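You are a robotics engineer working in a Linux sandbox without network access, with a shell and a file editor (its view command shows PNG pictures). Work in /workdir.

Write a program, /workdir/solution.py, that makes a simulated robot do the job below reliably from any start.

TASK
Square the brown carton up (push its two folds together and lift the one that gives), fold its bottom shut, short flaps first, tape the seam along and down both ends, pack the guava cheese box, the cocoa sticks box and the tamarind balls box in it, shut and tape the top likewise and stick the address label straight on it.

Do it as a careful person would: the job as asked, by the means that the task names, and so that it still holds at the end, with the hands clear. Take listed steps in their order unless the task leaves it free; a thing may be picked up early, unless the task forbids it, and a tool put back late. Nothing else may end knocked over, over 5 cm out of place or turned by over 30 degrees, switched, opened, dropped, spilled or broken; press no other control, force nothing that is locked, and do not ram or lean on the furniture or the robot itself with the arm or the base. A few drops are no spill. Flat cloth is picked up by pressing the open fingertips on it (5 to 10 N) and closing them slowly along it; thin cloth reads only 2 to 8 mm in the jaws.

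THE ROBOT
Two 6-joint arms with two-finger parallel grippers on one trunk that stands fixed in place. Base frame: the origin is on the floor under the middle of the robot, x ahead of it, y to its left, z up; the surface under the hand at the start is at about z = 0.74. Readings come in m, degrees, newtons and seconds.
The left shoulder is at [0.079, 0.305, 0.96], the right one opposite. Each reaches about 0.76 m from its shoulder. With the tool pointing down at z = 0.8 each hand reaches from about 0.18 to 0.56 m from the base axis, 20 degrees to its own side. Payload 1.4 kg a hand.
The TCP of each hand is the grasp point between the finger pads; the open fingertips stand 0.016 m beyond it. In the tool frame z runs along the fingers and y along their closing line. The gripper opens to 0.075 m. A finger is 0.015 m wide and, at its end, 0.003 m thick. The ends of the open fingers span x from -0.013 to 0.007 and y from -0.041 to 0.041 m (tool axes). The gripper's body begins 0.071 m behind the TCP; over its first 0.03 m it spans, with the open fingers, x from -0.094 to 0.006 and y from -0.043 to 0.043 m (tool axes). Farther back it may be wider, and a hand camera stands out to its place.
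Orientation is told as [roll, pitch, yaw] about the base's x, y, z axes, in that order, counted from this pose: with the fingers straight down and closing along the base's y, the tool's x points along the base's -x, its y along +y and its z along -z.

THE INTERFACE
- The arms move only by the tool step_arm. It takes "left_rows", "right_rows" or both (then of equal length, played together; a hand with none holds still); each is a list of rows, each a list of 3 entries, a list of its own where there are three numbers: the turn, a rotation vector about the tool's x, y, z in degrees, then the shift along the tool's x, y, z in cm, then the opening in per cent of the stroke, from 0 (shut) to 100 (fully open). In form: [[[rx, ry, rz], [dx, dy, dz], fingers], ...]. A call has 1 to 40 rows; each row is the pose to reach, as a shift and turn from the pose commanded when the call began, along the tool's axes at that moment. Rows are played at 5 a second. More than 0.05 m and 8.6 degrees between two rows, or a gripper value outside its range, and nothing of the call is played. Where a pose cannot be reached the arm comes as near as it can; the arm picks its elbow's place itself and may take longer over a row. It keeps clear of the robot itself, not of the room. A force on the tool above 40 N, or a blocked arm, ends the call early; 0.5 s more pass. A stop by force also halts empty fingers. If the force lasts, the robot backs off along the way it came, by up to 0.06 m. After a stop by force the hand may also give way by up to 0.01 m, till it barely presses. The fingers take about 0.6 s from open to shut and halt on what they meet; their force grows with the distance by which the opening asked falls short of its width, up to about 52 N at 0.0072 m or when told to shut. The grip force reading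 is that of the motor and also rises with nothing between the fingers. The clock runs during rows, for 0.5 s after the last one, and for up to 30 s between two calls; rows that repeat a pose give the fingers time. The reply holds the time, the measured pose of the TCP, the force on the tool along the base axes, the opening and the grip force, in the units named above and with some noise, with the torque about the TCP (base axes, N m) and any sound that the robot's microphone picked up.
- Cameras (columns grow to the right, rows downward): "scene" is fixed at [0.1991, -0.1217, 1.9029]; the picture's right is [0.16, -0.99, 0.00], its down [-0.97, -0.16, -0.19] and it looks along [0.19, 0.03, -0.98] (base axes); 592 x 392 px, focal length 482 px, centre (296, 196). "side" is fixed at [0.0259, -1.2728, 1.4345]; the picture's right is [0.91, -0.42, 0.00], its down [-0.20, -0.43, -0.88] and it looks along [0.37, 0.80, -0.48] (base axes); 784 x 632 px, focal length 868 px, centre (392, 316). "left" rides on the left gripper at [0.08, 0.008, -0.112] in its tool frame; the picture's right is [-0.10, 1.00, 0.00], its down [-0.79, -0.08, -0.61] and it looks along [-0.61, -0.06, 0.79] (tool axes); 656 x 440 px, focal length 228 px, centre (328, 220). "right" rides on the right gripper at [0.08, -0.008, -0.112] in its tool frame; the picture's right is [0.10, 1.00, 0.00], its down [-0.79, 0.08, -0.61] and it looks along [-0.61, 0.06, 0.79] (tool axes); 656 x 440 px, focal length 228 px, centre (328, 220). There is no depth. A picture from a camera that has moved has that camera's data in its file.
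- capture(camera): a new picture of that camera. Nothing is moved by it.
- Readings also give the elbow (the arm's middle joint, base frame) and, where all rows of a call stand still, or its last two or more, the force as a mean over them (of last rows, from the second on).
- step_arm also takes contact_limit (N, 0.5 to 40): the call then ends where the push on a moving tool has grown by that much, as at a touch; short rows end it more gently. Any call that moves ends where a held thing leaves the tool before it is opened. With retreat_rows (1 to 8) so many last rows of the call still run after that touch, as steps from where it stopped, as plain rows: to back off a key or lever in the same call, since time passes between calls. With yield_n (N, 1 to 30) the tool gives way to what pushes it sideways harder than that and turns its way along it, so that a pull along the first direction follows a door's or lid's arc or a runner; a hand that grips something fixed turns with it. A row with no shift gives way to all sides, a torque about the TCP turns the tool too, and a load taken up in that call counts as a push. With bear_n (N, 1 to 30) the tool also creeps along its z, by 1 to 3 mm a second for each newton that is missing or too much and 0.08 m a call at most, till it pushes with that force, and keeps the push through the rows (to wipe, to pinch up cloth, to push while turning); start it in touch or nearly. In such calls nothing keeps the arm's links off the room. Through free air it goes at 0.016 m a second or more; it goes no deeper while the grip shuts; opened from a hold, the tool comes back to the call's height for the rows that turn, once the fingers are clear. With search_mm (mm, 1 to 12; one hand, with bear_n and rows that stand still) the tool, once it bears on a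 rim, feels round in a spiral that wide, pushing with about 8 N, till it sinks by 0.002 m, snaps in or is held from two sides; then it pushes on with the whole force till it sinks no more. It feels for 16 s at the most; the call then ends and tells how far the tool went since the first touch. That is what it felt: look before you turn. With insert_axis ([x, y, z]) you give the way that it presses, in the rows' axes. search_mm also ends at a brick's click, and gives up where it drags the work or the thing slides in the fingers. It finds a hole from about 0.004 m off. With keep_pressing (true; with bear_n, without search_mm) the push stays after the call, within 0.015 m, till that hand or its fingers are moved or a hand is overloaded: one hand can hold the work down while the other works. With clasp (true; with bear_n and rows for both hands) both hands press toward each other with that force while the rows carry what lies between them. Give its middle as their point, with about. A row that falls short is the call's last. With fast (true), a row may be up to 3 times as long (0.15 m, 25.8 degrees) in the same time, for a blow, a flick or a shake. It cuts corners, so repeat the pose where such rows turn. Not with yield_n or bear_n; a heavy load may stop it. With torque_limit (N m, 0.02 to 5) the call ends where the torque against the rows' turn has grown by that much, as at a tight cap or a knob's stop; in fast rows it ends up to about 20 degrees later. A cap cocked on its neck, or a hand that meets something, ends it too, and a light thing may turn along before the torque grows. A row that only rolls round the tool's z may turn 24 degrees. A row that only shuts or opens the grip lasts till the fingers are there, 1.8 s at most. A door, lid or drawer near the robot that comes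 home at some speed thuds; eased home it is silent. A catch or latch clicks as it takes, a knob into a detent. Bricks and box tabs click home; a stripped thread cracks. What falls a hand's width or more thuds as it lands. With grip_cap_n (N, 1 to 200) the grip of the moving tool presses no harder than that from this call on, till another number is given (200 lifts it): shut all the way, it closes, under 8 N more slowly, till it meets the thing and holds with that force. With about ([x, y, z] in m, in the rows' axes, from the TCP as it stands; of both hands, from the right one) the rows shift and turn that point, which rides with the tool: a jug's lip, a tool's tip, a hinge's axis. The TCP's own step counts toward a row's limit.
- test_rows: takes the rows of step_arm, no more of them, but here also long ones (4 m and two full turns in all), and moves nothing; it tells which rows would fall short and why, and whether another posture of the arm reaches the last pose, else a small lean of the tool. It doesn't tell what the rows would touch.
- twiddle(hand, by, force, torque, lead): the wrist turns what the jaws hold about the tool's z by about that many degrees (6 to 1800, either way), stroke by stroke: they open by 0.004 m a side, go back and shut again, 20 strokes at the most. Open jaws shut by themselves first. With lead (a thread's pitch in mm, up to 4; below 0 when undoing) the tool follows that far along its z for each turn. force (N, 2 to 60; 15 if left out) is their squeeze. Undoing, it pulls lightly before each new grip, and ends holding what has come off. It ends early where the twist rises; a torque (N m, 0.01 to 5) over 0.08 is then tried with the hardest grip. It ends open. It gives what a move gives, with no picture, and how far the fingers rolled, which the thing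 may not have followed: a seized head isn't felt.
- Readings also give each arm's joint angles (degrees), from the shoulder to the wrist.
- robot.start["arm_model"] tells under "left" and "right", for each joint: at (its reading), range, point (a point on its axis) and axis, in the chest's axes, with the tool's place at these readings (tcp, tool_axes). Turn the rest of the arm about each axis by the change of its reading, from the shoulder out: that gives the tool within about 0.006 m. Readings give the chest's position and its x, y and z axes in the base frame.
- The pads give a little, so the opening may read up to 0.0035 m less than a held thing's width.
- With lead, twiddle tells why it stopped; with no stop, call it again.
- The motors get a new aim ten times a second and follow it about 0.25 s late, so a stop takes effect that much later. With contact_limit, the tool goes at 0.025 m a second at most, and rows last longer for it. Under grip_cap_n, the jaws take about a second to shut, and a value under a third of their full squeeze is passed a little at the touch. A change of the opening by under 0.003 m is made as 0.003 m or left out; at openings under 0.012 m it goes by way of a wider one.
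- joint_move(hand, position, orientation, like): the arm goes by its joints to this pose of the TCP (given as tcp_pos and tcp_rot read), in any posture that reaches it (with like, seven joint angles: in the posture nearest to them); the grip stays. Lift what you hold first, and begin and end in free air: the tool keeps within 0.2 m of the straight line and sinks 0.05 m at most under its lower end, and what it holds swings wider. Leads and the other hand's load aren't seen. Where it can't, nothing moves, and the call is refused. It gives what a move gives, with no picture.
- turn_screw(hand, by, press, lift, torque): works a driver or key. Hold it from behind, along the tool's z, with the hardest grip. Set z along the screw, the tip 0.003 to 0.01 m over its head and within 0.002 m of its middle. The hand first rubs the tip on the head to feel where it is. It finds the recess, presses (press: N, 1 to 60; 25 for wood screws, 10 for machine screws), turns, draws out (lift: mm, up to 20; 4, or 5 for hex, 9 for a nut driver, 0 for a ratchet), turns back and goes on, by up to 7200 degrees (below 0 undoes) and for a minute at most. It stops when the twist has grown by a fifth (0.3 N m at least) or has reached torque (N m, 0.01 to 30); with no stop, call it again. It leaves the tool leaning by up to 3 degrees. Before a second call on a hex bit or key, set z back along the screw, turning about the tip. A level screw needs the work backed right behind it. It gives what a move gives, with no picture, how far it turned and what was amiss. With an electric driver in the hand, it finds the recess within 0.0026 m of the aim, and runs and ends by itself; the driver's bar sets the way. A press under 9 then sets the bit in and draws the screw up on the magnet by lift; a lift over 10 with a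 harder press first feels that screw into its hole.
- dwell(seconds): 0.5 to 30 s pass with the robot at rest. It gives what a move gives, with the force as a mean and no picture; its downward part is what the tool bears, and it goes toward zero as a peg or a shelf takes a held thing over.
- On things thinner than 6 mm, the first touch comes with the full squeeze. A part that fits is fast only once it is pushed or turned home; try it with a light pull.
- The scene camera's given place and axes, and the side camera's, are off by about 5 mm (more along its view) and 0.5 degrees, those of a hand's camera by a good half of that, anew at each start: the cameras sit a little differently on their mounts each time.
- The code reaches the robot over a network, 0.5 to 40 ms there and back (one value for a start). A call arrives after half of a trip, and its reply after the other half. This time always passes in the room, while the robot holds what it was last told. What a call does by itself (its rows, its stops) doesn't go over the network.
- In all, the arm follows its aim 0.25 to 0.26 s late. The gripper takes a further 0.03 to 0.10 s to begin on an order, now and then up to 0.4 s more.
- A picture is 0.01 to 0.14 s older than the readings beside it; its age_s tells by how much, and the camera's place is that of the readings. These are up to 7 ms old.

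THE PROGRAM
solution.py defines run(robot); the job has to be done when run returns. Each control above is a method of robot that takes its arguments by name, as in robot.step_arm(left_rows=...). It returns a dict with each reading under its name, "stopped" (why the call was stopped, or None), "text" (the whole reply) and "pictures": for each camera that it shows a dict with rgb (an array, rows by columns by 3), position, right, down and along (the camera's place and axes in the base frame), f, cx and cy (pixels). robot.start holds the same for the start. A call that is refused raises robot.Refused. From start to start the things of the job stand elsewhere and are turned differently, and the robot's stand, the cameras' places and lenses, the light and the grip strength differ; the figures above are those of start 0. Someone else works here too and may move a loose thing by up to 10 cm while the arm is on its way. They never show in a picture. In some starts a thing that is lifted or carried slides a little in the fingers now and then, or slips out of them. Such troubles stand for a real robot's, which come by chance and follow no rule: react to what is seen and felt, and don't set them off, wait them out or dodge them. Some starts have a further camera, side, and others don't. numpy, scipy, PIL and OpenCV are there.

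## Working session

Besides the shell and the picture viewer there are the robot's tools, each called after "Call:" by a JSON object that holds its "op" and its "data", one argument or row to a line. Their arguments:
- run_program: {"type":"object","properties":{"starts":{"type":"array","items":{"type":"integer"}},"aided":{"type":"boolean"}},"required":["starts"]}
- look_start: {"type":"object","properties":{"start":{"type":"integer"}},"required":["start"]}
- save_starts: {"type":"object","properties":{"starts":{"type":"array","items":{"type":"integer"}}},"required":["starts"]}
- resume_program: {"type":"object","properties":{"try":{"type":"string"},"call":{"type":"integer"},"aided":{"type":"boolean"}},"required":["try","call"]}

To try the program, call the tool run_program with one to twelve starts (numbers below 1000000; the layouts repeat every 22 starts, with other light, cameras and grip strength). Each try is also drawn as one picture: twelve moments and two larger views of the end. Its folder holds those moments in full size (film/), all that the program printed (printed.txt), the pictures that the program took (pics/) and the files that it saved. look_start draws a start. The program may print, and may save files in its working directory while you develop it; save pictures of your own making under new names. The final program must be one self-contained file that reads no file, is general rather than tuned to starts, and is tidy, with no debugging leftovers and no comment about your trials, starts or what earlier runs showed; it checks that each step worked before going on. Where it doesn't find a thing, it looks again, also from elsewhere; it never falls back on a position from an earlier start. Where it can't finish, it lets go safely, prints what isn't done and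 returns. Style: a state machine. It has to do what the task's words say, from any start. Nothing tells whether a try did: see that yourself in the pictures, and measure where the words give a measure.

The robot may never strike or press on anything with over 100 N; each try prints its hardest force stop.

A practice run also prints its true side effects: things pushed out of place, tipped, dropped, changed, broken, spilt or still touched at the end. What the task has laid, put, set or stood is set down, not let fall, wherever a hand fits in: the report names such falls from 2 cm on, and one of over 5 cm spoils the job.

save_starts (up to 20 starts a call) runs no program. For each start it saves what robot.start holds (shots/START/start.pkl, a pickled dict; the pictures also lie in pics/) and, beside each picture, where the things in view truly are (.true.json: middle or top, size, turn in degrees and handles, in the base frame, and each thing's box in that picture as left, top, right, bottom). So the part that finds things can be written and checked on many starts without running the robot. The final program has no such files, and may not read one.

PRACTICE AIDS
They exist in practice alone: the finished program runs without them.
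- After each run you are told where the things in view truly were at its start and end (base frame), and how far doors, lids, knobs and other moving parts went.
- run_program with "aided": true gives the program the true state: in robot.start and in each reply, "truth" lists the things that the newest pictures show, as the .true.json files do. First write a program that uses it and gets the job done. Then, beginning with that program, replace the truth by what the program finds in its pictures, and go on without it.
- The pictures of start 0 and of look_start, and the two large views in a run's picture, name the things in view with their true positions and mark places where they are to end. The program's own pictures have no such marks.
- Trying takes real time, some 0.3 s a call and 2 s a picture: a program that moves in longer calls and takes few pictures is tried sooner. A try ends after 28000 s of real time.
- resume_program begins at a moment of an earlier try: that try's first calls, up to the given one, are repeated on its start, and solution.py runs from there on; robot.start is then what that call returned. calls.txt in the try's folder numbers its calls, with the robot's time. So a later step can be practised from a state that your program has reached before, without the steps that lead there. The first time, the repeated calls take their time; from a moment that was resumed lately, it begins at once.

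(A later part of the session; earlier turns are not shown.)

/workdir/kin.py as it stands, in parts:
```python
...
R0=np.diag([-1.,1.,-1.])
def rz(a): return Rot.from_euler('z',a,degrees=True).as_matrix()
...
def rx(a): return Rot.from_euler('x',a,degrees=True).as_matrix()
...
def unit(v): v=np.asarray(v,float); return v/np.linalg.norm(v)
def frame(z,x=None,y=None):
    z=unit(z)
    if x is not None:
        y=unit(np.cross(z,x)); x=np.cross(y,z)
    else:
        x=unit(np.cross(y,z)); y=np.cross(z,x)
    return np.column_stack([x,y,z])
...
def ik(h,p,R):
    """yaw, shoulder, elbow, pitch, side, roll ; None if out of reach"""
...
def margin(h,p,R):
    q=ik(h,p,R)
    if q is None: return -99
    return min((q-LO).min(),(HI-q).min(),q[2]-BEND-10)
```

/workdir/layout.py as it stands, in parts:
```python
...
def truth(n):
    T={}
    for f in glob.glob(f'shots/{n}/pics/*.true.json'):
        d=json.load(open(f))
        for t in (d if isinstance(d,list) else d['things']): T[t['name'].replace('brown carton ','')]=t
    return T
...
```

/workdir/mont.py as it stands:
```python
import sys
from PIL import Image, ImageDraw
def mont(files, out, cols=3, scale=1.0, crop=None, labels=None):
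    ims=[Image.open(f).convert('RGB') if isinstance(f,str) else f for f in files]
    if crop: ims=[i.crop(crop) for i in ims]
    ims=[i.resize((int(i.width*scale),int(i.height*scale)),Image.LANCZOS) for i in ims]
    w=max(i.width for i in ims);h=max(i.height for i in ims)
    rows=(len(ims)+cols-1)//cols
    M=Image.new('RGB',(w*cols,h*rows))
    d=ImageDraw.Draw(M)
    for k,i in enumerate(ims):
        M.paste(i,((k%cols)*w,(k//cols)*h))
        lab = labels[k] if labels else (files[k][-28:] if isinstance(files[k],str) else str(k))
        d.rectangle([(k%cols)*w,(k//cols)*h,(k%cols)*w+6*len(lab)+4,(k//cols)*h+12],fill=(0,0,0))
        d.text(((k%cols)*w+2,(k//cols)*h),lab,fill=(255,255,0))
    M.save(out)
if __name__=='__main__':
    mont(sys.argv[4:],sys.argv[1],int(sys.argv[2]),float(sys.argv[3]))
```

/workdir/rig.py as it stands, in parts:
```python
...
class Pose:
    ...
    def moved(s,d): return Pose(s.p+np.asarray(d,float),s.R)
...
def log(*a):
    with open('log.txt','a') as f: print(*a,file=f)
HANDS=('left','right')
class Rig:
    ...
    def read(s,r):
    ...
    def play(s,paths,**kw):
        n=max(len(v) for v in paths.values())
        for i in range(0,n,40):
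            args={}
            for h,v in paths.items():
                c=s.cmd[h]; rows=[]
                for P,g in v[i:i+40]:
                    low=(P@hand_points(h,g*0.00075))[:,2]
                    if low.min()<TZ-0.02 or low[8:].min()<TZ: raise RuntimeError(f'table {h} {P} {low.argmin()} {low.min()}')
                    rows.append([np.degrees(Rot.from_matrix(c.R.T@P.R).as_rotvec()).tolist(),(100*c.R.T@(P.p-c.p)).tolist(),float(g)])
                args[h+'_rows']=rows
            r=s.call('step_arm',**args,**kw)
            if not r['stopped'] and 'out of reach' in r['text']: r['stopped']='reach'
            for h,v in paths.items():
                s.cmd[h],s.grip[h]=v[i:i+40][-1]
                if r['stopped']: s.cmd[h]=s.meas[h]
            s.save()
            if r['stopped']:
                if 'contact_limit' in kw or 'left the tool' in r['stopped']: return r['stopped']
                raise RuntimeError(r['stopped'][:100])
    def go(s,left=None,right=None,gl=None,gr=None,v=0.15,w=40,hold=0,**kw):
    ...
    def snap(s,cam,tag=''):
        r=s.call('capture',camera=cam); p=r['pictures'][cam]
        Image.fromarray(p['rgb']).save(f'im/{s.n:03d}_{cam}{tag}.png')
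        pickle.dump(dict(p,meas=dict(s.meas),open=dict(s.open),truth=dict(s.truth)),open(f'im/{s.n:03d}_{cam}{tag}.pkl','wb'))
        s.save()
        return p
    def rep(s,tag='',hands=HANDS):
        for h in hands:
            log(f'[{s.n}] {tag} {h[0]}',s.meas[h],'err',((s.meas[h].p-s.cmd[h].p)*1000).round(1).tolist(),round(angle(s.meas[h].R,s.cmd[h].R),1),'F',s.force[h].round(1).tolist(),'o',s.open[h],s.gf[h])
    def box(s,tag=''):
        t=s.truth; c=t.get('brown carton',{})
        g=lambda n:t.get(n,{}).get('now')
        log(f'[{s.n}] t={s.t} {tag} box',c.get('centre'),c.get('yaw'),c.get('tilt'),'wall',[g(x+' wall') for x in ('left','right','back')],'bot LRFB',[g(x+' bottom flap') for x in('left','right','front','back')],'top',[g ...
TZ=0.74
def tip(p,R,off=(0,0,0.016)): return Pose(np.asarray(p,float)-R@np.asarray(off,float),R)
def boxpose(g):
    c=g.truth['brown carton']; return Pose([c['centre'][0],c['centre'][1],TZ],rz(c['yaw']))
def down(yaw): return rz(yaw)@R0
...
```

View /workdir/tmp/a.png

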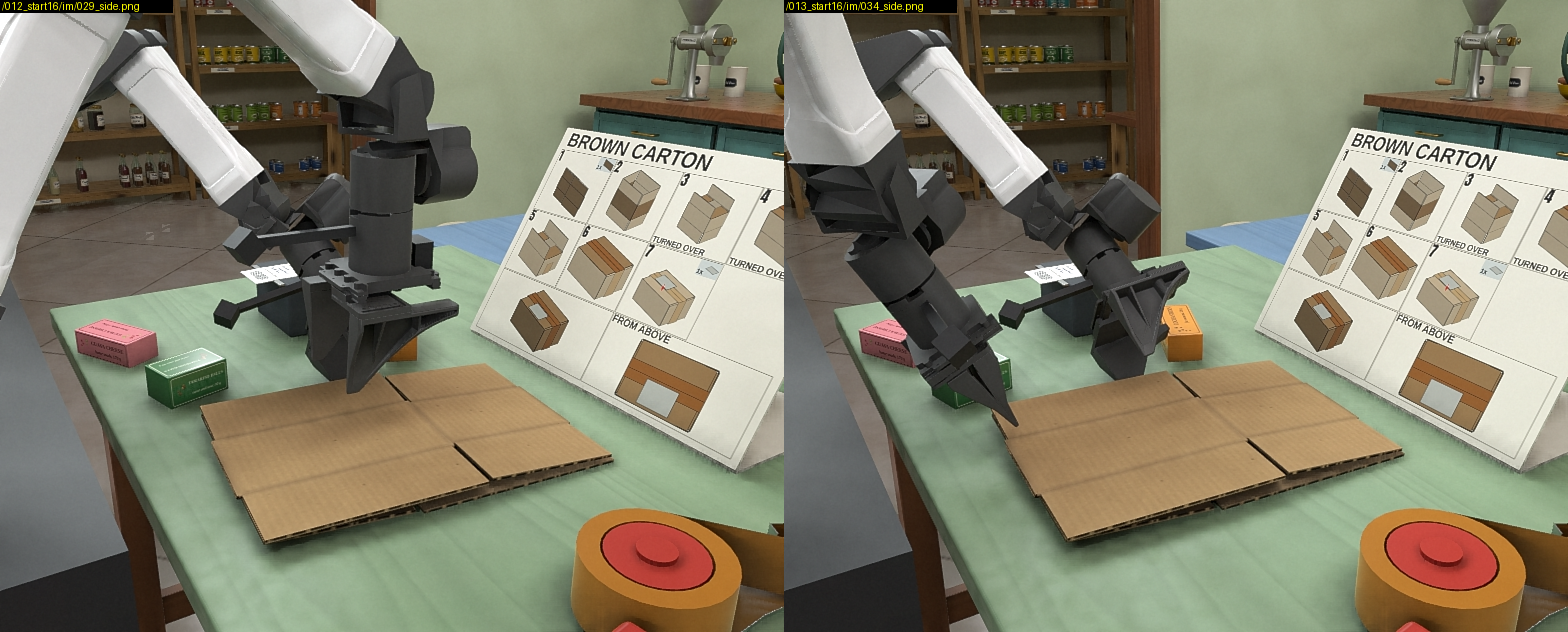

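```bash
cd /workdir; cat > exp.py <<'E'
from rig import *
def best(h,p,Rs): return max(Rs,key=lambda r:margin(h,p,r))
def probe(g,h,P,off):
    g.go(**{h:P.moved([0,0,0.025])},v=0.1)
    g.go(**{h:P.moved([0,0,-0.015])},v=0.025,contact_limit=6)
    dz=(g.meas[h]@off)[2]-TZ
    g.go(**{h:P.moved([0,0,dz+0.004])},v=0.05)
    log('probe',h,round(dz,4)); return dz
def run(robot):
    g=Rig(robot)
    B=boxpose(g); g.box()
    def flat(e,p): 
        z=B.R@[0,np.cos(np.radians(e)),-np.sin(np.radians(e))]
        return frame(z,x=B.R@[1,0,0])
    p=B@[0.1,0.135,0]
    Rr=best('right',p,[B.R@rx(t)@rz(a)@R0 for a in(90,-90) for t in (10,)])
    pl=B@[0.12,-0.15,0]; Rl=flat(25,pl); log(ik('left',pl,Rl),ik('right',p,Rr))
    g.go(left=tip(pl+[0,0,0.12],Rl),right=tip(p+[0,0,0.1],Rr),gl=0)
    dr=probe(g,'right',tip(p,Rr),[0,0,0.016])
    dl=probe(g,'left',tip(pl,Rl),[0,0,0.016]); g.mem.update(dl=dl,dr=dr)
    for y,z in((-0.1,0.004),(-0.095,0.004),(-0.092,0.014),(-0.07,0.014),(-0.045,0.014),(-0.03,0.014)):
        g.go(left=tip(B@[0.12,y,dl+z],Rl),v=0.04); g.box(); g.rep('',['left']); g.snap('side')
    g.go(left=tip(B@[0.12,-0.03,dl+0.045],flat(10,pl)),gl=100,v=0.05); g.box(); g.snap('side'); g.snap('left')
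E
```

```text
(no output)
```

Call:
{"op": "run_program", "data": {
  "starts": [21],
  "aided": true
}}

```text
start 21: the program ran to its end; ended at 10 s after 5 calls; force stops 0; side effects: none; picture: runs/014_start21/film.png
truly, at the start (base frame, m): brown carton middle [0.459, -0.255, 0.742], turned -124.0 degrees; guava cheese box middle [0.38, 0.028, 0.756], turned 83.0 degrees; brown carton inside top [0.423, -0.23, 0.813], turned -124.0 degrees; cocoa sticks box middle [0.522, -0.036, 0.758], turned 163.0 degrees; tamarind balls box middle [0.335, 0.164, 0.759], turned -99.0 degrees; address label middle [0.487, 0.126, 0.815], turned -76.0 degrees; brown carton back bottom flap middle [0.309, -0.322, 0.751], turned to 0.0 degrees (shut 90.0, open 0.0); brown carton right bottom flap middle [0.292, -0.353, 0.744], turned to -0.0 degrees (shut 90.0, open 0.0); brown carton back wall middle [0.38, -0.371, 0.751], turned to 178.0 degrees (shut 90.0, open 0.0); brown carton front bottom flap middle [0.388, -0.207, 0.742], turned to 0.0 degrees (shut 90.0, open 0.0); brown carton right wall middle [0.36, -0.4, 0.744], turned to 2.0 degrees (shut 90.0, open 0.0); brown carton left bottom flap middle [0.411, -0.18, 0.748], turned to 0.0 degrees (shut 90.0, open 0.0); brown carton left wall middle [0.479, -0.226, 0.748], turned to 2.0 degrees (shut 90.0, open 0.0); brown carton back top flap middle [0.451, -0.42, 0.751], turned to 0.0 degrees (shut 90.0, open 0.0); brown carton right top flap middle [0.428, -0.446, 0.744], turned to -0.0 degrees (shut 90.0, open 0.0); brown carton front top flap middle [0.531, -0.304, 0.742], turned to 0.0 degrees (shut 90.0, open 0.0)
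truly, at the end (base frame, m): brown carton middle [0.459, -0.255, 0.742], turned -124.0 degrees; guava cheese box middle [0.38, 0.028, 0.756], turned 83.0 degrees; brown carton inside top [0.423, -0.23, 0.813], turned -124.0 degrees; cocoa sticks box middle [0.522, -0.036, 0.758], turned 163.0 degrees; tamarind balls box middle [0.335, 0.164, 0.759], turned -99.0 degrees; address label middle [0.487, 0.126, 0.815], turned -76.0 degrees; brown carton back top flap middle [0.451, -0.42, 0.751], turned to 0.0 degrees (shut 90.0, open 0.0); brown carton right top flap middle [0.428, -0.446, 0.744], turned to -0.0 degrees (shut 90.0, open 0.0); brown carton front top flap middle [0.531, -0.304, 0.742], turned to 0.0 degrees (shut 90.0, open 0.0); brown carton back bottom flap middle [0.309, -0.322, 0.751], turned to 0.0 degrees (shut 90.0, open 0.0); brown carton back wall middle [0.38, -0.371, 0.751], turned to 178.0 degrees (shut 90.0, open 0.0); brown carton right bottom flap middle [0.292, -0.353, 0.744], turned to -0.0 degrees (shut 90.0, open 0.0); brown carton left top flap middle [0.547, -0.273, 0.748], turned to 0.0 degrees (shut 90.0, open 0.0); brown carton right wall middle [0.36, -0.4, 0.744], turned to 2.0 degrees (shut 90.0, open 0.0); brown carton front bottom flap middle [0.388, -0.207, 0.742], turned to 0.0 degrees (shut 90.0, open 0.0); red tape gun middle [0.448, -0.587, 0.769], turned 24.0 degrees
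truly, parts that move: brown carton back bottom flap turns from 90 (shut) to 0 (open) degrees: 0 at the start, 0 to 0 on the way, 0 at the end; brown carton right bottom flap turns from 90 (shut) to 0 (open) degrees: -0 at the start, -0 to -0 on the way, -0 at the end; brown carton back wall turns from 90 (shut) to 0 (open) degrees: 178 at the start, 178 to 178 on the way, 178 at the end; brown carton front bottom flap turns from 90 (shut) to 0 (open) degrees: 0 at the start, 0 to 0 on the way, 0 at the end; brown carton right wall turns from 90 (shut) to 0 (open) degrees: 2 at the start, 2 to 2 on the way, 2 at the end; brown carton left bottom flap turns from 90 (shut) to 0 (open) degrees: 0 at the start, 0 to 0 on the way, 0 at the end; brown carton left wall turns from 90 (shut) to 0 (open) degrees: 2 at the start, 2 to 2 on the way, 2 at the end; brown carton back top flap turns from 90 (shut) to 0 (open) degrees: 0 at the start, 0 to 0 on the way, 0 at the end
```

```bash
cd /workdir; cat > L <<'E'
#!/bin/bash
# show log of the last run and montage its pictures:  L cols scale [glob]
d=$(ls -d runs/* | tail -1); echo $d; cut -c1-${W:-200} $d/log.txt | tail -${N:-60}
python3 mont.py tmp/a.png ${1:-4} ${2:-0.5} $d/im/${3:-*}.png
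E
chmod +x L; ./L
```

```text
runs/014_start21
[0] t=0.0  box [0.459, -0.255, 0.742] -124.0 0 wall [2.0, 2.0, 178.0] bot LRFB [0.0, -0.0, 0.0, 0.0] top [None, -0.0, 0.0, 0.0]
[ -76.60606442   67.28040957   93.71597112  -38.64014783   37.84508124
 -111.24110292] [-14.57740238  58.50051999  72.01672898  40.04128936  -3.31031565
  19.14915871]
   ! 3 ["stopped in row 6 (right hand): the force on the tool changed by as much as was asked; the commanded pose now lies on the row's line, as far along as t"]
probe right 0.007
   ! 5 ["left hand out of reach, approached as far as the arm can: row 1 (row 1: the arm would meet the robot's body; short by 0.01 m and 0.0 degrees)"]
    ~~~~~~~^^^^^^^
  File "/workdir/exp.py", line 20, in run
    dl=probe(g,'left',tip(pl,Rl),[0,0,0.016]); g.mem.update(dl=dl,dr=dr)
  File "/workdir/exp.py", line 4, in probe
    g.go(**{h:P.moved([0,0,0.025])},v=0.1)
    ~~~~^^^^^^^^^^^^^^^^^^^^^^^^^^^^^^^^^^
RuntimeError: reach
Traceback (most recent call last):
  File "/workdir/mont.py", line 18, in <module>
    mont(sys.argv[4:],sys.argv[1],int(sys.argv[2]),float(sys.argv[3]))
    ~~~~^^^^^^^^^^^^^^^^^^^^^^^^^^^^^^^^^^^^^^^^^^^^^^^^^^^^^^^^^^^^^^
  File "/workdir/mont.py", line 4, in mont
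    ims=[Image.open(f).convert('RGB') if isinstance(f,str) else f for f in files]
         ~~~~~~~~~~^^^
FileNotFoundError: [Errno 2] No such file or directory: 'runs/014_start21/im/*.png'
```

View /workdir/tmp/a.png

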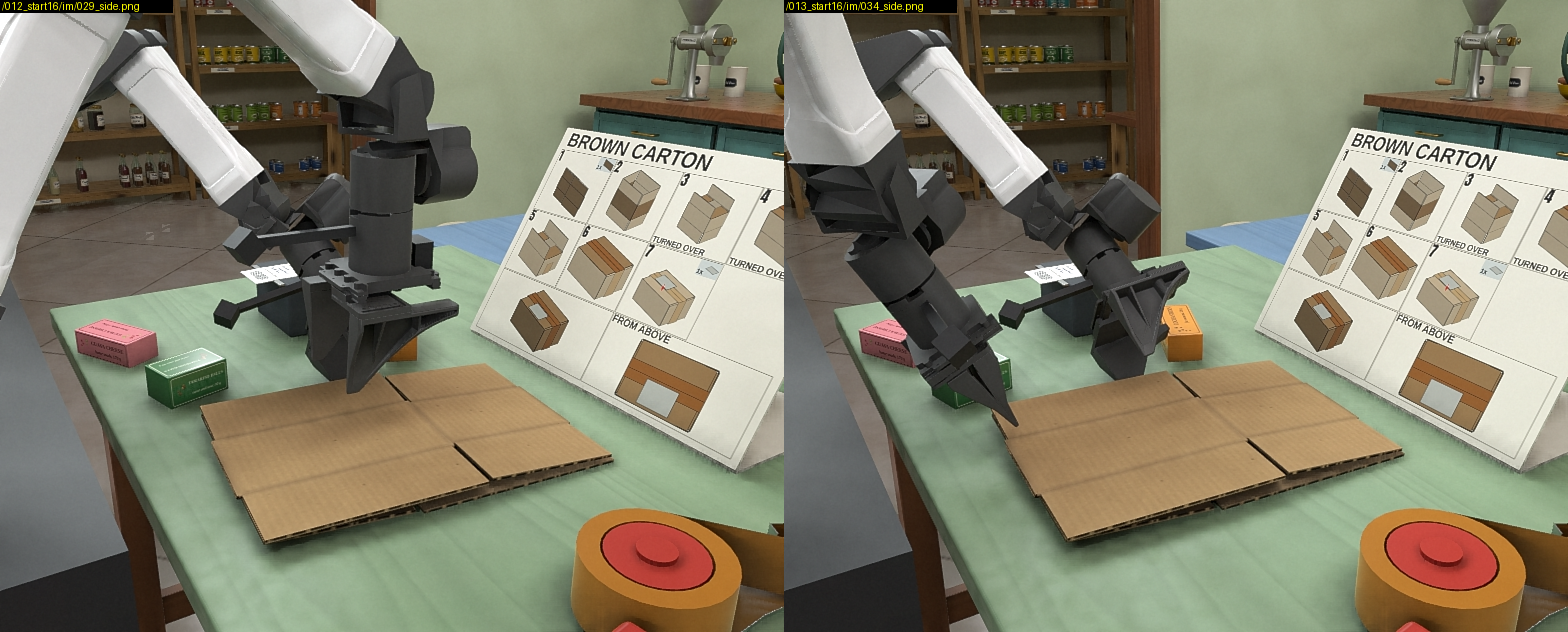

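Call:
{"op": "run_program", "data": {
  "starts": [4],
  "aided": true
}}

```text
start 4: the program ran to its end; ended at 9 s after 5 calls; force stops 0; side effects: none; picture: runs/015_start4/film.png
truly, at the start (base frame, m): guava cheese box middle [0.325, 0.209, 0.756], turned 9.0 degrees; brown carton inside top [0.521, -0.103, 0.813], turned -154.0 degrees; cocoa sticks box middle [0.484, 0.239, 0.758], turned 3.0 degrees; tamarind balls box middle [0.29, 0.111, 0.759], turned 108.0 degrees; address label middle [0.493, 0.14, 0.815], turned -90.0 degrees; brown carton back bottom flap middle [0.377, -0.128, 0.751], turned to 0.0 degrees (shut 90.0, open 0.0); brown carton right bottom flap middle [0.347, -0.147, 0.744], turned to -0.0 degrees (shut 90.0, open 0.0); brown carton back wall middle [0.415, -0.205, 0.751], turned to 178.0 degrees (shut 90.0, open 0.0); brown carton right wall middle [0.384, -0.221, 0.744], turned to 2.0 degrees (shut 90.0, open 0.0); brown carton front bottom flap middle [0.503, -0.066, 0.742], turned to 0.0 degrees (shut 90.0, open 0.0); brown carton right top flap middle [0.42, -0.294, 0.744], turned to -0.0 degrees (shut 90.0, open 0.0); brown carton back top flap middle [0.454, -0.282, 0.751], turned to 0.0 degrees (shut 90.0, open 0.0); brown carton left bottom flap middle [0.536, -0.054, 0.748], turned to 0.0 degrees (shut 90.0, open 0.0); brown carton left wall middle [0.572, -0.128, 0.748], turned to 2.0 degrees (shut 90.0, open 0.0); brown carton front top flap middle [0.579, -0.22, 0.742], turned to 0.0 degrees (shut 90.0, open 0.0); brown carton left top flap middle [0.609, -0.201, 0.748], turned to 0.0 degrees (shut 90.0, open 0.0)
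truly, at the end (base frame, m): guava cheese box middle [0.325, 0.209, 0.756], turned 9.0 degrees; brown carton inside top [0.521, -0.103, 0.813], turned -154.0 degrees; cocoa sticks box middle [0.484, 0.239, 0.758], turned 3.0 degrees; tamarind balls box middle [0.29, 0.111, 0.759], turned 108.0 degrees; address label middle [0.493, 0.14, 0.815], turned -90.0 degrees; brown carton back top flap middle [0.454, -0.282, 0.751], turned to 0.0 degrees (shut 90.0, open 0.0); brown carton back bottom flap middle [0.377, -0.128, 0.751], turned to 0.0 degrees (shut 90.0, open 0.0); brown carton right top flap middle [0.42, -0.294, 0.744], turned to -0.0 degrees (shut 90.0, open 0.0); brown carton right bottom flap middle [0.347, -0.147, 0.744], turned to -0.0 degrees (shut 90.0, open 0.0); brown carton front top flap middle [0.579, -0.22, 0.742], turned to 0.0 degrees (shut 90.0, open 0.0); brown carton back wall middle [0.415, -0.205, 0.751], turned to 178.0 degrees (shut 90.0, open 0.0); brown carton front bottom flap middle [0.503, -0.066, 0.742], turned to 0.0 degrees (shut 90.0, open 0.0); brown carton left top flap middle [0.609, -0.201, 0.748], turned to 0.0 degrees (shut 90.0, open 0.0); brown carton right wall middle [0.384, -0.221, 0.744], turned to 2.0 degrees (shut 90.0, open 0.0); brown carton left bottom flap middle [0.536, -0.054, 0.748], turned to 0.0 degrees (shut 90.0, open 0.0); brown carton left wall middle [0.572, -0.128, 0.748], turned to 2.0 degrees (shut 90.0, open 0.0)
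truly, parts that move: brown carton back bottom flap turns from 90 (shut) to 0 (open) degrees: 0 at the start, 0 to 0 on the way, 0 at the end; brown carton right bottom flap turns from 90 (shut) to 0 (open) degrees: -0 at the start, -0 to -0 on the way, -0 at the end; brown carton back wall turns from 90 (shut) to 0 (open) degrees: 178 at the start, 178 to 178 on the way, 178 at the end; brown carton right wall turns from 90 (shut) to 0 (open) degrees: 2 at the start, 2 to 2 on the way, 2 at the end; brown carton front bottom flap turns from 90 (shut) to 0 (open) degrees: 0 at the start, 0 to 0 on the way, 0 at the end; brown carton right top flap turns from 90 (shut) to 0 (open) degrees: -0 at the start, -0 to -0 on the way, -0 at the end; brown carton back top flap turns from 90 (shut) to 0 (open) degrees: 0 at the start, 0 to 0 on the way, 0 at the end; brown carton left bottom flap turns from 90 (shut) to 0 (open) degrees: 0 at the start, 0 to 0 on the way, 0 at the end
```

```bash
cd /workdir; ./L
```

```text
runs/015_start4
[0] t=0.0  box [0.5405, -0.1435, 0.742] -153.9 None wall [2.0, 2.0, 178.0] bot LRFB [0.0, -0.0, 0.0, 0.0] top [0.0, -0.0, 0.0, 0.0]
[-36.47861732  59.39403173 126.31522587 -67.99487062 -24.6694694
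 -77.63277581] [-2.71198284 54.199142   80.40421432 40.53940466 -8.75163319 60.81611375]
   ! 3 ["stopped in row 1 (right hand): the force on the tool changed by as much as was asked; the commanded pose now lies on the row's line, as far along as t"]
probe right 0.0253
    ~~~~~~~^^^^^^^
  File "/workdir/exp.py", line 20, in run
    dl=probe(g,'left',tip(pl,Rl),[0,0,0.016]); g.mem.update(dl=dl,dr=dr)
  File "/workdir/exp.py", line 5, in probe
    g.go(**{h:P.moved([0,0,-0.015])},v=0.025,contact_limit=6)
    ~~~~^^^^^^^^^^^^^^^^^^^^^^^^^^^^^^^^^^^^^^^^^^^^^^^^^^^^^
RuntimeError: table left [0.3604, -0.0486, 0.7495] [-65.0, 0.0, 26.1] 12 0.7393064769214206
Traceback (most recent call last):
  File "/workdir/mont.py", line 18, in <module>
    mont(sys.argv[4:],sys.argv[1],int(sys.argv[2]),float(sys.argv[3]))
    ~~~~^^^^^^^^^^^^^^^^^^^^^^^^^^^^^^^^^^^^^^^^^^^^^^^^^^^^^^^^^^^^^^
  File "/workdir/mont.py", line 4, in mont
    ims=[Image.open(f).convert('RGB') if isinstance(f,str) else f for f in files]
         ~~~~~~~~~~^^^
FileNotFoundError: [Errno 2] No such file or directory: 'runs/015_start4/im/*.png'
```

```bash
cd /workdir; sed -i 's/low\[8:\].min()<TZ:/low[8:].min()<TZ-0.012:/' rig.py; cat >> rig.py <<'E'
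def best(h,p,Rs): return max(Rs,key=lambda r:margin(h,p,r))
def probe(g,h,P,off,lift=0.004):
    g.go(**{h:P.moved([0,0,0.02])},v=0.08)
    for i in range(6):
        g.go(**{h:P.moved([0,0,-0.014])},v=0.025,contact_limit=8)
        z=g.meas[h].p[2]; f=g.force[h][2]
        g.go(**{h:Pose([*P.p[:2],z-0.004],P.R)},v=0.02)
        log('  probe',round(z-P.p[2],4),round(g.meas[h].p[2]-P.p[2],4),f,g.force[h][2])
        if z-g.meas[h].p[2]<0.002: break
    dz=(g.meas[h]@off)[2]-TZ
    g.go(**{h:P.moved([0,0,dz+lift])},v=0.05)
    log('probe',h,round(dz,4),round((g.meas[h]@off)[2]-TZ-dz,4)); return dz
E
python3 - <<'E'
s=open('/workdir/exp.py').read()
s='from rig import *\n'+s[s.index('def run'):]
open('/workdir/exp.py','w').write(s)
E
```

```text
(no output)
```

Call:
{"op": "run_program", "data": {
  "starts": [4],
  "aided": true
}}

```text
start 4: the program ran to its end; ended at 12 s after 6 calls; force stops 0; side effects: none; picture: runs/016_start4/film.png
truly, at the start (base frame, m): guava cheese box middle [0.325, 0.209, 0.756], turned 9.0 degrees; brown carton inside top [0.521, -0.103, 0.813], turned -154.0 degrees; cocoa sticks box middle [0.484, 0.239, 0.758], turned 3.0 degrees; tamarind balls box middle [0.29, 0.111, 0.759], turned 108.0 degrees; address label middle [0.493, 0.14, 0.815], turned -90.0 degrees; brown carton back bottom flap middle [0.377, -0.128, 0.751], turned to 0.0 degrees (shut 90.0, open 0.0); brown carton right bottom flap middle [0.347, -0.147, 0.744], turned to -0.0 degrees (shut 90.0, open 0.0); brown carton back wall middle [0.415, -0.205, 0.751], turned to 178.0 degrees (shut 90.0, open 0.0); brown carton right wall middle [0.384, -0.221, 0.744], turned to 2.0 degrees (shut 90.0, open 0.0); brown carton front bottom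 flap middle [0.503, -0.066, 0.742], turned to 0.0 degrees (shut 90.0, open 0.0); brown carton right top flap middle [0.42, -0.294, 0.744], turned to -0.0 degrees (shut 90.0, open 0.0); brown carton back top flap middle [0.454, -0.282, 0.751], turned to 0.0 degrees (shut 90.0, open 0.0); brown carton left bottom flap middle [0.536, -0.054, 0.748], turned to 0.0 degrees (shut 90.0, open 0.0); brown carton left wall middle [0.572, -0.128, 0.748], turned to 2.0 degrees (shut 90.0, open 0.0); brown carton front top flap middle [0.579, -0.22, 0.742], turned to 0.0 degrees (shut 90.0, open 0.0); brown carton left top flap middle [0.609, -0.201, 0.748], turned to 0.0 degrees (shut 90.0, open 0.0)
truly, at the end (base frame, m): guava cheese box middle [0.325, 0.209, 0.756], turned 9.0 degrees; brown carton inside top [0.521, -0.103, 0.813], turned -154.0 degrees; cocoa sticks box middle [0.484, 0.239, 0.758], turned 3.0 degrees; tamarind balls box middle [0.29, 0.111, 0.759], turned 108.0 degrees; address label middle [0.493, 0.14, 0.815], turned -90.0 degrees; brown carton back top flap middle [0.454, -0.282, 0.751], turned to 0.0 degrees (shut 90.0, open 0.0); brown carton back bottom flap middle [0.377, -0.128, 0.751], turned to 0.0 degrees (shut 90.0, open 0.0); brown carton right top flap middle [0.42, -0.294, 0.744], turned to -0.0 degrees (shut 90.0, open 0.0); brown carton right bottom flap middle [0.347, -0.147, 0.744], turned to -0.0 degrees (shut 90.0, open 0.0); brown carton front top flap middle [0.579, -0.22, 0.742], turned to 0.0 degrees (shut 90.0, open 0.0); brown carton back wall middle [0.415, -0.205, 0.751], turned to 178.0 degrees (shut 90.0, open 0.0); brown carton front bottom flap middle [0.503, -0.066, 0.742], turned to 0.0 degrees (shut 90.0, open 0.0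); brown carton left top flap middle [0.609, -0.201, 0.748], turned to 0.0 degrees (shut 90.0, open 0.0); brown carton right wall middle [0.384, -0.221, 0.744], turned to 2.0 degrees (shut 90.0, open 0.0); brown carton left bottom flap middle [0.536, -0.054, 0.748], turned to 0.0 degrees (shut 90.0, open 0.0); brown carton left wall middle [0.572, -0.128, 0.748], turned to 2.0 degrees (shut 90.0, open 0.0)
truly, parts that move: brown carton back bottom flap turns from 90 (shut) to 0 (open) degrees: 0 at the start, 0 to 0 on the way, 0 at the end; brown carton right bottom flap turns from 90 (shut) to 0 (open) degrees: -0 at the start, -0 to -0 on the way, -0 at the end; brown carton back wall turns from 90 (shut) to 0 (open) degrees: 178 at the start, 178 to 178 on the way, 178 at the end; brown carton right wall turns from 90 (shut) to 0 (open) degrees: 2 at the start, 2 to 2 on the way, 2 at the end; brown carton front bottom flap turns from 90 (shut) to 0 (open) degrees: 0 at the start, 0 to 0 on the way, 0 at the end; brown carton right top flap turns from 90 (shut) to 0 (open) degrees: -0 at the start, -0 to -0 on the way, -0 at the end; brown carton back top flap turns from 90 (shut) to 0 (open) degrees: 0 at the start, 0 to 0 on the way, 0 at the end; brown carton left bottom flap turns from 90 (shut) to 0 (open) degrees: 0 at the start, 0 to 0 on the way, 0 at the end
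```

```bash
cd /workdir; W=170 ./L
```

```text
runs/016_start4
[0] t=0.0  box [0.5405, -0.1435, 0.742] -153.9 None wall [2.0, 2.0, 178.0] bot LRFB [0.0, -0.0, 0.0, 0.0] top [0.0, -0.0, 0.0, 0.0]
[-36.47861732  59.39403173 126.31522587 -67.99487062 -24.6694694
 -77.63277581] [-2.71198284 54.199142   80.40421432 40.53940466 -8.75163319 60.81611375]
   ! 3 ["stopped in row 7 (right hand): the force on the tool changed by as much as was asked; the commanded pose now lies on the row's line, as far along as t"]
  probe 0.0005 -0.0002 2.3 8.6
probe right -0.0002 0.0015
    ~~~~~~~^^^^^^^
  File "/workdir/exp.py", line 13, in run
    dl=probe(g,'left',tip(pl,Rl),[0,0,0.016]); g.mem.update(dl=dl,dr=dr)
  File "/workdir/rig.py", line 146, in probe
    g.go(**{h:P.moved([0,0,-0.014])},v=0.025,contact_limit=8)
    ~~~~^^^^^^^^^^^^^^^^^^^^^^^^^^^^^^^^^^^^^^^^^^^^^^^^^^^^^
RuntimeError: table left [0.3604, -0.0486, 0.7376] [-65.0, 0.0, 26.1] 12 0.7273858420007857
Traceback (most recent call last):
  File "/workdir/mont.py", line 18, in <module>
    mont(sys.argv[4:],sys.argv[1],int(sys.argv[2]),float(sys.argv[3]))
    ~~~~^^^^^^^^^^^^^^^^^^^^^^^^^^^^^^^^^^^^^^^^^^^^^^^^^^^^^^^^^^^^^^
  File "/workdir/mont.py", line 4, in mont
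    ims=[Image.open(f).convert('RGB') if isinstance(f,str) else f for f in files]
         ~~~~~~~~~~^^^
FileNotFoundError: [Errno 2] No such file or directory: 'runs/016_start4/im/*.png'
```

```bash
cd /workdir; cat > dry.py <<'E'
import sys,os,pickle,shutil
sys.path.insert(0,'/workdir'); os.chdir('/workdir')
import rig, layout
from rig import *
n=int(sys.argv[1]); T=layout.truth(n)
st=pickle.load(open(f'shots/{n}/start.pkl','rb')); st['truth']=list(T.values())
shutil.rmtree('/tmp/dry',ignore_errors=True); os.makedirs('/tmp/dry'); os.chdir('/tmp/dry')
class R: start=st
def call(s,name,**kw):
    s.n+=1
    for h in HANDS:
        c=s.cmd[h]; worst=(99,)
        for r in kw.get(h+'_rows',[]):
            P=c@Pose(np.array(r[1])/100,Rot.from_rotvec(np.radians(r[0])).as_matrix()); s.meas[h]=P
            m=margin(h,P.p,P.R)
            if m<worst[0]: worst=(m,P,ik(h,P.p,P.R))
        if worst[0]<2: print('call',s.n,h,'margin',worst)
    s.last={'stopped':None,'text':'','pictures':st['pictures']}
    return s.last
Rig.call=call
Rig.snap=lambda s,*a:call(s,'capture')
import exp; exp.run(R); print('dry ok')
E
sed -i 's/flat(25,pl)/flat(32,pl)/' exp.py; python3 dry.py 4
```

```text
Traceback (most recent call last):
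  File "/workdir/dry.py", line 22, in <module>
    import exp; exp.run(R); print('dry ok')
                ~~~~~~~^^^
  File "/workdir/exp.py", line 13, in run
    dl=probe(g,'left',tip(pl,Rl),[0,0,0.016]); g.mem.update(dl=dl,dr=dr)
  File "/workdir/rig.py", line 148, in probe
    g.go(**{h:Pose([*P.p[:2],z-0.004],P.R)},v=0.02)
    ~~~~^^^^^^^^^^^^^^^^^^^^^^^^^^^^^^^^^^^^^^^^^^^
  File "/workdir/rig.py", line 93, in go
    return s.play(paths,**kw)
           ~~~~~~^^^^^^^^^^^^
  File "/workdir/rig.py", line 59, in play
    if low.min()<TZ-0.02 or low[8:].min()<TZ-0.012: raise RuntimeError(f'table {h} {P} {low.argmin()} {low.min()}')
                                                    ^^^^^^^^^^^^^^^^^^^^^^^^^^^^^^^^^^^^^^^^^^^^^^^^^^^^^^^^^^^^^^^
RuntimeError: table left [0.3608, -0.0494, 0.7305] [-58.0, 0.0, 26.1] 1 0.7194558557115307
```

```bash
cd /workdir; sed -i 's/; s.meas\[h\]=P$/; s.meas[h]=P.moved([0,0,max(0,TZ-(P@hand_points(h,r[2]*0.00075))[:,2].min())])/' dry.py; python3 dry.py 4
```

```text
dry ok
```

Call:
{"op": "run_program", "data": {
  "starts": [4],
  "aided": true
}}

```text
start 4: the program ran to its end; ended at 25 s after 24 calls; force stops 0; side effects: parcel back bottom is still touched; parcel right bottom is still touched; parcel front bottom is still touched; parcel back top is still touched; picture: runs/017_start4/film.png
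truly, at the start (base frame, m): guava cheese box middle [0.325, 0.209, 0.756], turned 9.0 degrees; brown carton inside top [0.521, -0.103, 0.813], turned -154.0 degrees; cocoa sticks box middle [0.484, 0.239, 0.758], turned 3.0 degrees; tamarind balls box middle [0.29, 0.111, 0.759], turned 108.0 degrees; address label middle [0.493, 0.14, 0.815], turned -90.0 degrees; brown carton back bottom flap middle [0.377, -0.128, 0.751], turned to 0.0 degrees (shut 90.0, open 0.0); brown carton right bottom flap middle [0.347, -0.147, 0.744], turned to -0.0 degrees (shut 90.0, open 0.0); brown carton back wall middle [0.415, -0.205, 0.751], turned to 178.0 degrees (shut 90.0, open 0.0); brown carton right wall middle [0.384, -0.221, 0.744], turned to 2.0 degrees (shut 90.0, open 0.0); brown carton front bottom flap middle [0.503, -0.066, 0.742], turned to 0.0 degrees (shut 90.0, open 0.0); brown carton right top flap middle [0.42, -0.294, 0.744], turned to -0.0 degrees (shut 90.0, open 0.0); brown carton back top flap middle [0.454, -0.282, 0.751], turned to 0.0 degrees (shut 90.0, open 0.0); brown carton left bottom flap middle [0.536, -0.054, 0.748], turned to 0.0 degrees (shut 90.0, open 0.0); brown carton left wall middle [0.572, -0.128, 0.748], turned to 2.0 degrees (shut 90.0, open 0.0); brown carton front top flap middle [0.579, -0.22, 0.742], turned to 0.0 degrees (shut 90.0, open 0.0); brown carton left top flap middle [0.609, -0.201, 0.748], turned to 0.0 degrees (shut 90.0, open 0.0)
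truly, at the end (base frame, m): brown carton middle [0.568, -0.176, 0.792], turned -157.0 degrees; guava cheese box middle [0.325, 0.209, 0.756], turned 9.0 degrees; brown carton inside top [0.562, -0.167, 0.876], turned -157.0 degrees; cocoa sticks box middle [0.484, 0.239, 0.758], turned 3.0 degrees; tamarind balls box middle [0.29, 0.111, 0.759], turned 108.0 degrees; address label middle [0.493, 0.14, 0.815], turned -90.0 degrees; brown carton back bottom flap middle [0.41, -0.165, 0.837], turned to -3.7 degrees (shut 90.0, open 0.0); brown carton back top flap middle [0.474, -0.308, 0.764], turned to 0.6 degrees (shut 90.0, open 0.0); brown carton right bottom flap middle [0.377, -0.178, 0.823], turned to -3.7 degrees (shut 90.0, open 0.0); brown carton right top flap middle [0.439, -0.316, 0.758], turned to -0.1 degrees (shut 90.0, open 0.0); brown carton back wall middle [0.442, -0.236, 0.799], turned to 176.8 degrees (shut 90.0, open 0.0); brown carton right wall middle [0.408, -0.247, 0.791], turned to 3.2 degrees (shut 90.0, open 0.0); brown carton front top flap middle [0.6, -0.249, 0.758], turned to 1.3 degrees (shut 90.0, open 0.0); brown carton front bottom flap middle [0.536, -0.104, 0.826], turned to -2.0 degrees (shut 90.0, open 0.0); brown carton left top flap middle [0.632, -0.234, 0.767], turned to -0.8 degrees (shut 90.0, open 0.0); brown carton left bottom flap middle [0.571, -0.097, 0.834], turned to 0.0 degrees (shut 90.0, open 0.0)
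truly, parts that move: brown carton back bottom flap turns from 90 (shut) to 0 (open) degrees: 0 at the start, -3.8 to 0.1 on the way, -3.7 at the end; brown carton right bottom flap turns from 90 (shut) to 0 (open) degrees: -0 at the start, -3.7 to -0 on the way, -3.7 at the end; brown carton back wall turns from 90 (shut) to 0 (open) degrees: 178 at the start, 176.8 to 178 on the way, 176.8 at the end; brown carton right wall turns from 90 (shut) to 0 (open) degrees: 2 at the start, 2 to 3.2 on the way, 3.2 at the end; brown carton front bottom flap turns from 90 (shut) to 0 (open) degrees: 0 at the start, -2 to 0.1 on the way, -2 at the end; brown carton right top flap turns from 90 (shut) to 0 (open) degrees: -0 at the start, -0.1 to -0 on the way, -0.1 at the end; brown carton back top flap turns from 90 (shut) to 0 (open) degrees: 0 at the start, -3.1 to 0.6 on the way, 0.6 at the end; brown carton left bottom flap turns from 90 (shut) to 0 (open) degrees: 0 at the start, 0 to 0 on the way, 0 at the end
```

```bash
cd /workdir; W=170 ./L
```

```text
runs/017_start4
[0] t=0.0  box [0.5405, -0.1435, 0.742] -153.9 None wall [2.0, 2.0, 178.0] bot LRFB [0.0, -0.0, 0.0, 0.0] top [0.0, -0.0, 0.0, 0.0]
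[-37.19537681  54.06610082 125.39614627 -54.49025796 -22.40216136
 -75.07347558] [-2.71198284 54.199142   80.40421432 40.53940466 -8.75163319 60.81611375]
   ! 3 ["stopped in row 7 (right hand): the force on the tool changed by as much as was asked; the commanded pose now lies on the row's line, as far along as t"]
  probe 0.0005 -0.0003 2.6 8.1
probe right -0.0003 0.002
   ! 7 ["stopped in row 5 (left hand): the force on the tool changed by as much as was asked; the commanded pose now lies on the row's line, as far along as th"]
  probe 0.0085 0.0075 -3.3 4.6
probe left 0.0076 0.0044
[10] t=16.7  box [0.5505, -0.156, 0.742] -155.2 None wall [2.0, 2.0, 178.0] bot LRFB [0.0, -0.1, 0.0, 0.0] top [0.0, -0.0, 0.0, 0.3]
[10]  l [0.3832, -0.0918, 0.7584] [-57.3, -0.3, 25.8] err [0.4, 2.5, -1.7] 0.8 F [-2.4, 5.4, 3.4] o 0.0 40.7
[12] t=17.7  box [0.553, -0.159, 0.742] -155.2 None wall [2.0, 2.0, 178.0] bot LRFB [0.0, -0.1, 0.0, 0.0] top [0.0, -0.0, 0.0, 0.4]
[12]  l [0.3843, -0.0954, 0.7588] [-57.1, -0.1, 25.8] err [-0.7, 3.4, -1.3] 1.0 F [-4.3, 6.5, 5.4] o 0.0 40.8
[14] t=18.9  box [0.554, -0.159, 0.7425] -155.7 None wall [2.0, 2.0, 178.0] bot LRFB [0.0, -0.0, 0.0, -0.1] top [0.0, -0.0, 0.1, 0.5]
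[14]  l [0.3839, -0.0962, 0.7625] [-56.0, 0.3, 25.9] err [-2.4, 5.3, -7.6] 2.0 F [0.2, 3.3, -4.8] o 0.0 40.4
[16] t=20.3  box [0.563, -0.173, 0.742] -155.2 None wall [2.0, 2.0, 178.0] bot LRFB [0.0, -0.1, 0.0, -0.3] top [0.0, -0.0, 0.0, 0.2]
[16]  l [0.3917, -0.1116, 0.7605] [-54.7, 0.7, 26.1] err [-4.3, 9.6, -9.6] 3.4 F [-7.3, 13.1, 7.1] o 0.0 40.8
[18] t=21.8  box [0.5725, -0.191, 0.742] -155.2 None wall [2.0, 2.0, 178.0] bot LRFB [0.0, -0.1, 0.0, -0.2] top [0.0, -0.0, -0.0, -1.7]
[18]  l [0.4013, -0.1323, 0.7602] [-54.3, 1.7, 25.6] err [-5.7, 11.4, -9.9] 4.1 F [-12.1, 23.1, 13.4] o 0.0 40.6
[20] t=23.0  box [0.5785, -0.2015, 0.742] -154.5 None wall [2.0, 2.0, 178.0] bot LRFB [0.0, -0.1, 0.1, 0.1] top [0.1, -0.0, -0.2, -3.1]
[20]  l [0.4061, -0.1441, 0.7601] [-54.0, 2.2, 25.3] err [-7.5, 13.1, -10.0] 4.6 F [-11.3, 26.5, 14.9] o 0.0 40.5
[22] t=24.4  box [0.568, -0.1765, 0.7925] -156.5 None wall [3.2, 3.2, 176.8] bot LRFB [0.0, -3.7, -2.0, -3.8] top [-0.8, -0.1, 1.3, 0.6]
```

View /workdir/tmp/a.png

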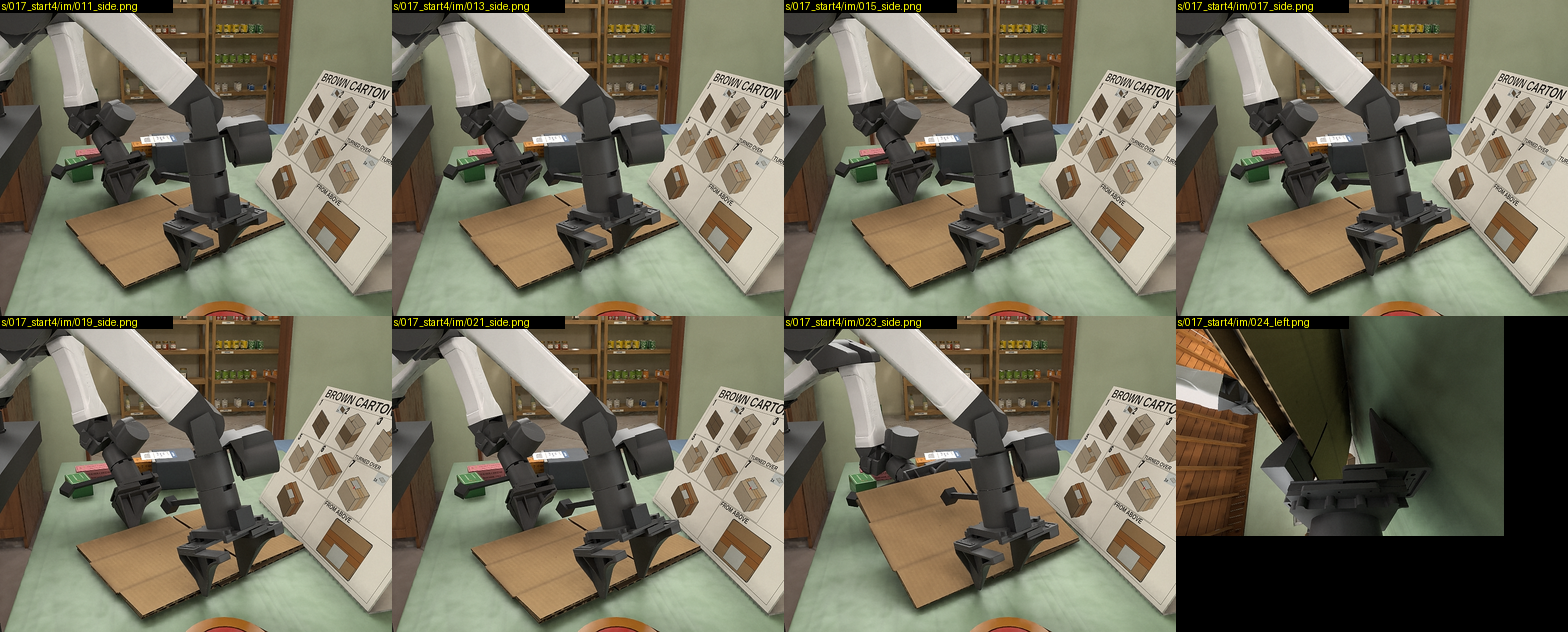

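```bash
cd /workdir; cat > exp.py <<'E'
from rig import *
def run(robot):
    g=Rig(robot,('017_start4',24))
    g.go(left=g.cmd['left'].moved([0,0,0.037]),gl=0,v=0.06,hold=4); g.box('pinch'); g.rep('',['left'])
    g.go(right=[g.cmd['right'].moved([0,0,0.1]),Pose([0.3,-0.45,0.95],down(0))]); g.snap('side'); g.box()
    P=g.cmd['left']; z=unit(P.R[:,2]*[1,1,0]); R=frame(z+[0,0,-0.1],x=P.R[:,0])
    p=np.array([0.38,-0.12,0.83])
    for a,h in((0,0.82),(20,0.82),(42,0.82),(42,0.795)):
        p[2]=h
        g.go(left=Pose(p,R@rz(-a)),v=0.05,w=20); g.snap('side'); g.box(a); g.rep('',['left'])
    g.go(left=Pose(p+[0,0,0.05],R)); g.snap('side'); g.snap('left'); g.box('free')
E
python3 dry.py 4
```

```text
call 30 left margin (np.float64(1.6248841592269514), [0.38, -0.12, 0.82] [-83.9, 19.9, 28.2], array([ -41.61424222,   63.70722317,  118.83605616,  -86.37511584,
        -22.16926916, -107.66474013]))
call 32 left margin (np.float64(-11.795710833876853), [0.38, -0.12, 0.82] [-82.3, 41.7, 31.2], array([ -42.75199839,   66.70241407,  118.22058856,  -88.80306282,
        -21.03804779, -129.79571083]))Traceback (most recent call last):
  File "/workdir/dry.py", line 22, in <module>
    import exp; exp.run(R); print('dry ok')
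                ~~~~~~~^^^
  File "/workdir/exp.py", line 10, in run
    g.go(left=Pose(p,R@rz(-a)),v=0.05,w=20); g.snap('side'); g.box(a); g.rep('',['left'])
    ~~~~^^^^^^^^^^^^^^^^^^^^^^^^^^^^^^^^^^^
  File "/workdir/rig.py", line 93, in go
    return s.play(paths,**kw)
           ~~~~~~^^^^^^^^^^^^
  File "/workdir/rig.py", line 59, in play
    if low.min()<TZ-0.02 or low[8:].min()<TZ-0.012: raise RuntimeError(f'table {h} {P} {low.argmin()} {low.min()}')
                                                    ^^^^^^^^^^^^^^^^^^^^^^^^^^^^^^^^^^^^^^^^^^^^^^^^^^^^^^^^^^^^^^^
RuntimeError: table left [0.38, -0.12, 0.8117] [-82.3, 41.7, 31.2] 16 0.72405015496755
```

```bash
cd /workdir; sed -i 's/((0,0.82),(20,0.82),(42,0.82),(42,0.795))/((0,0.81),(15,0.8),(32,0.803))/; s/z+\[0,0,-0.1\]/z+[0,0,-0.3]/' exp.py; python3 dry.py 4
```

```text
dry ok
```

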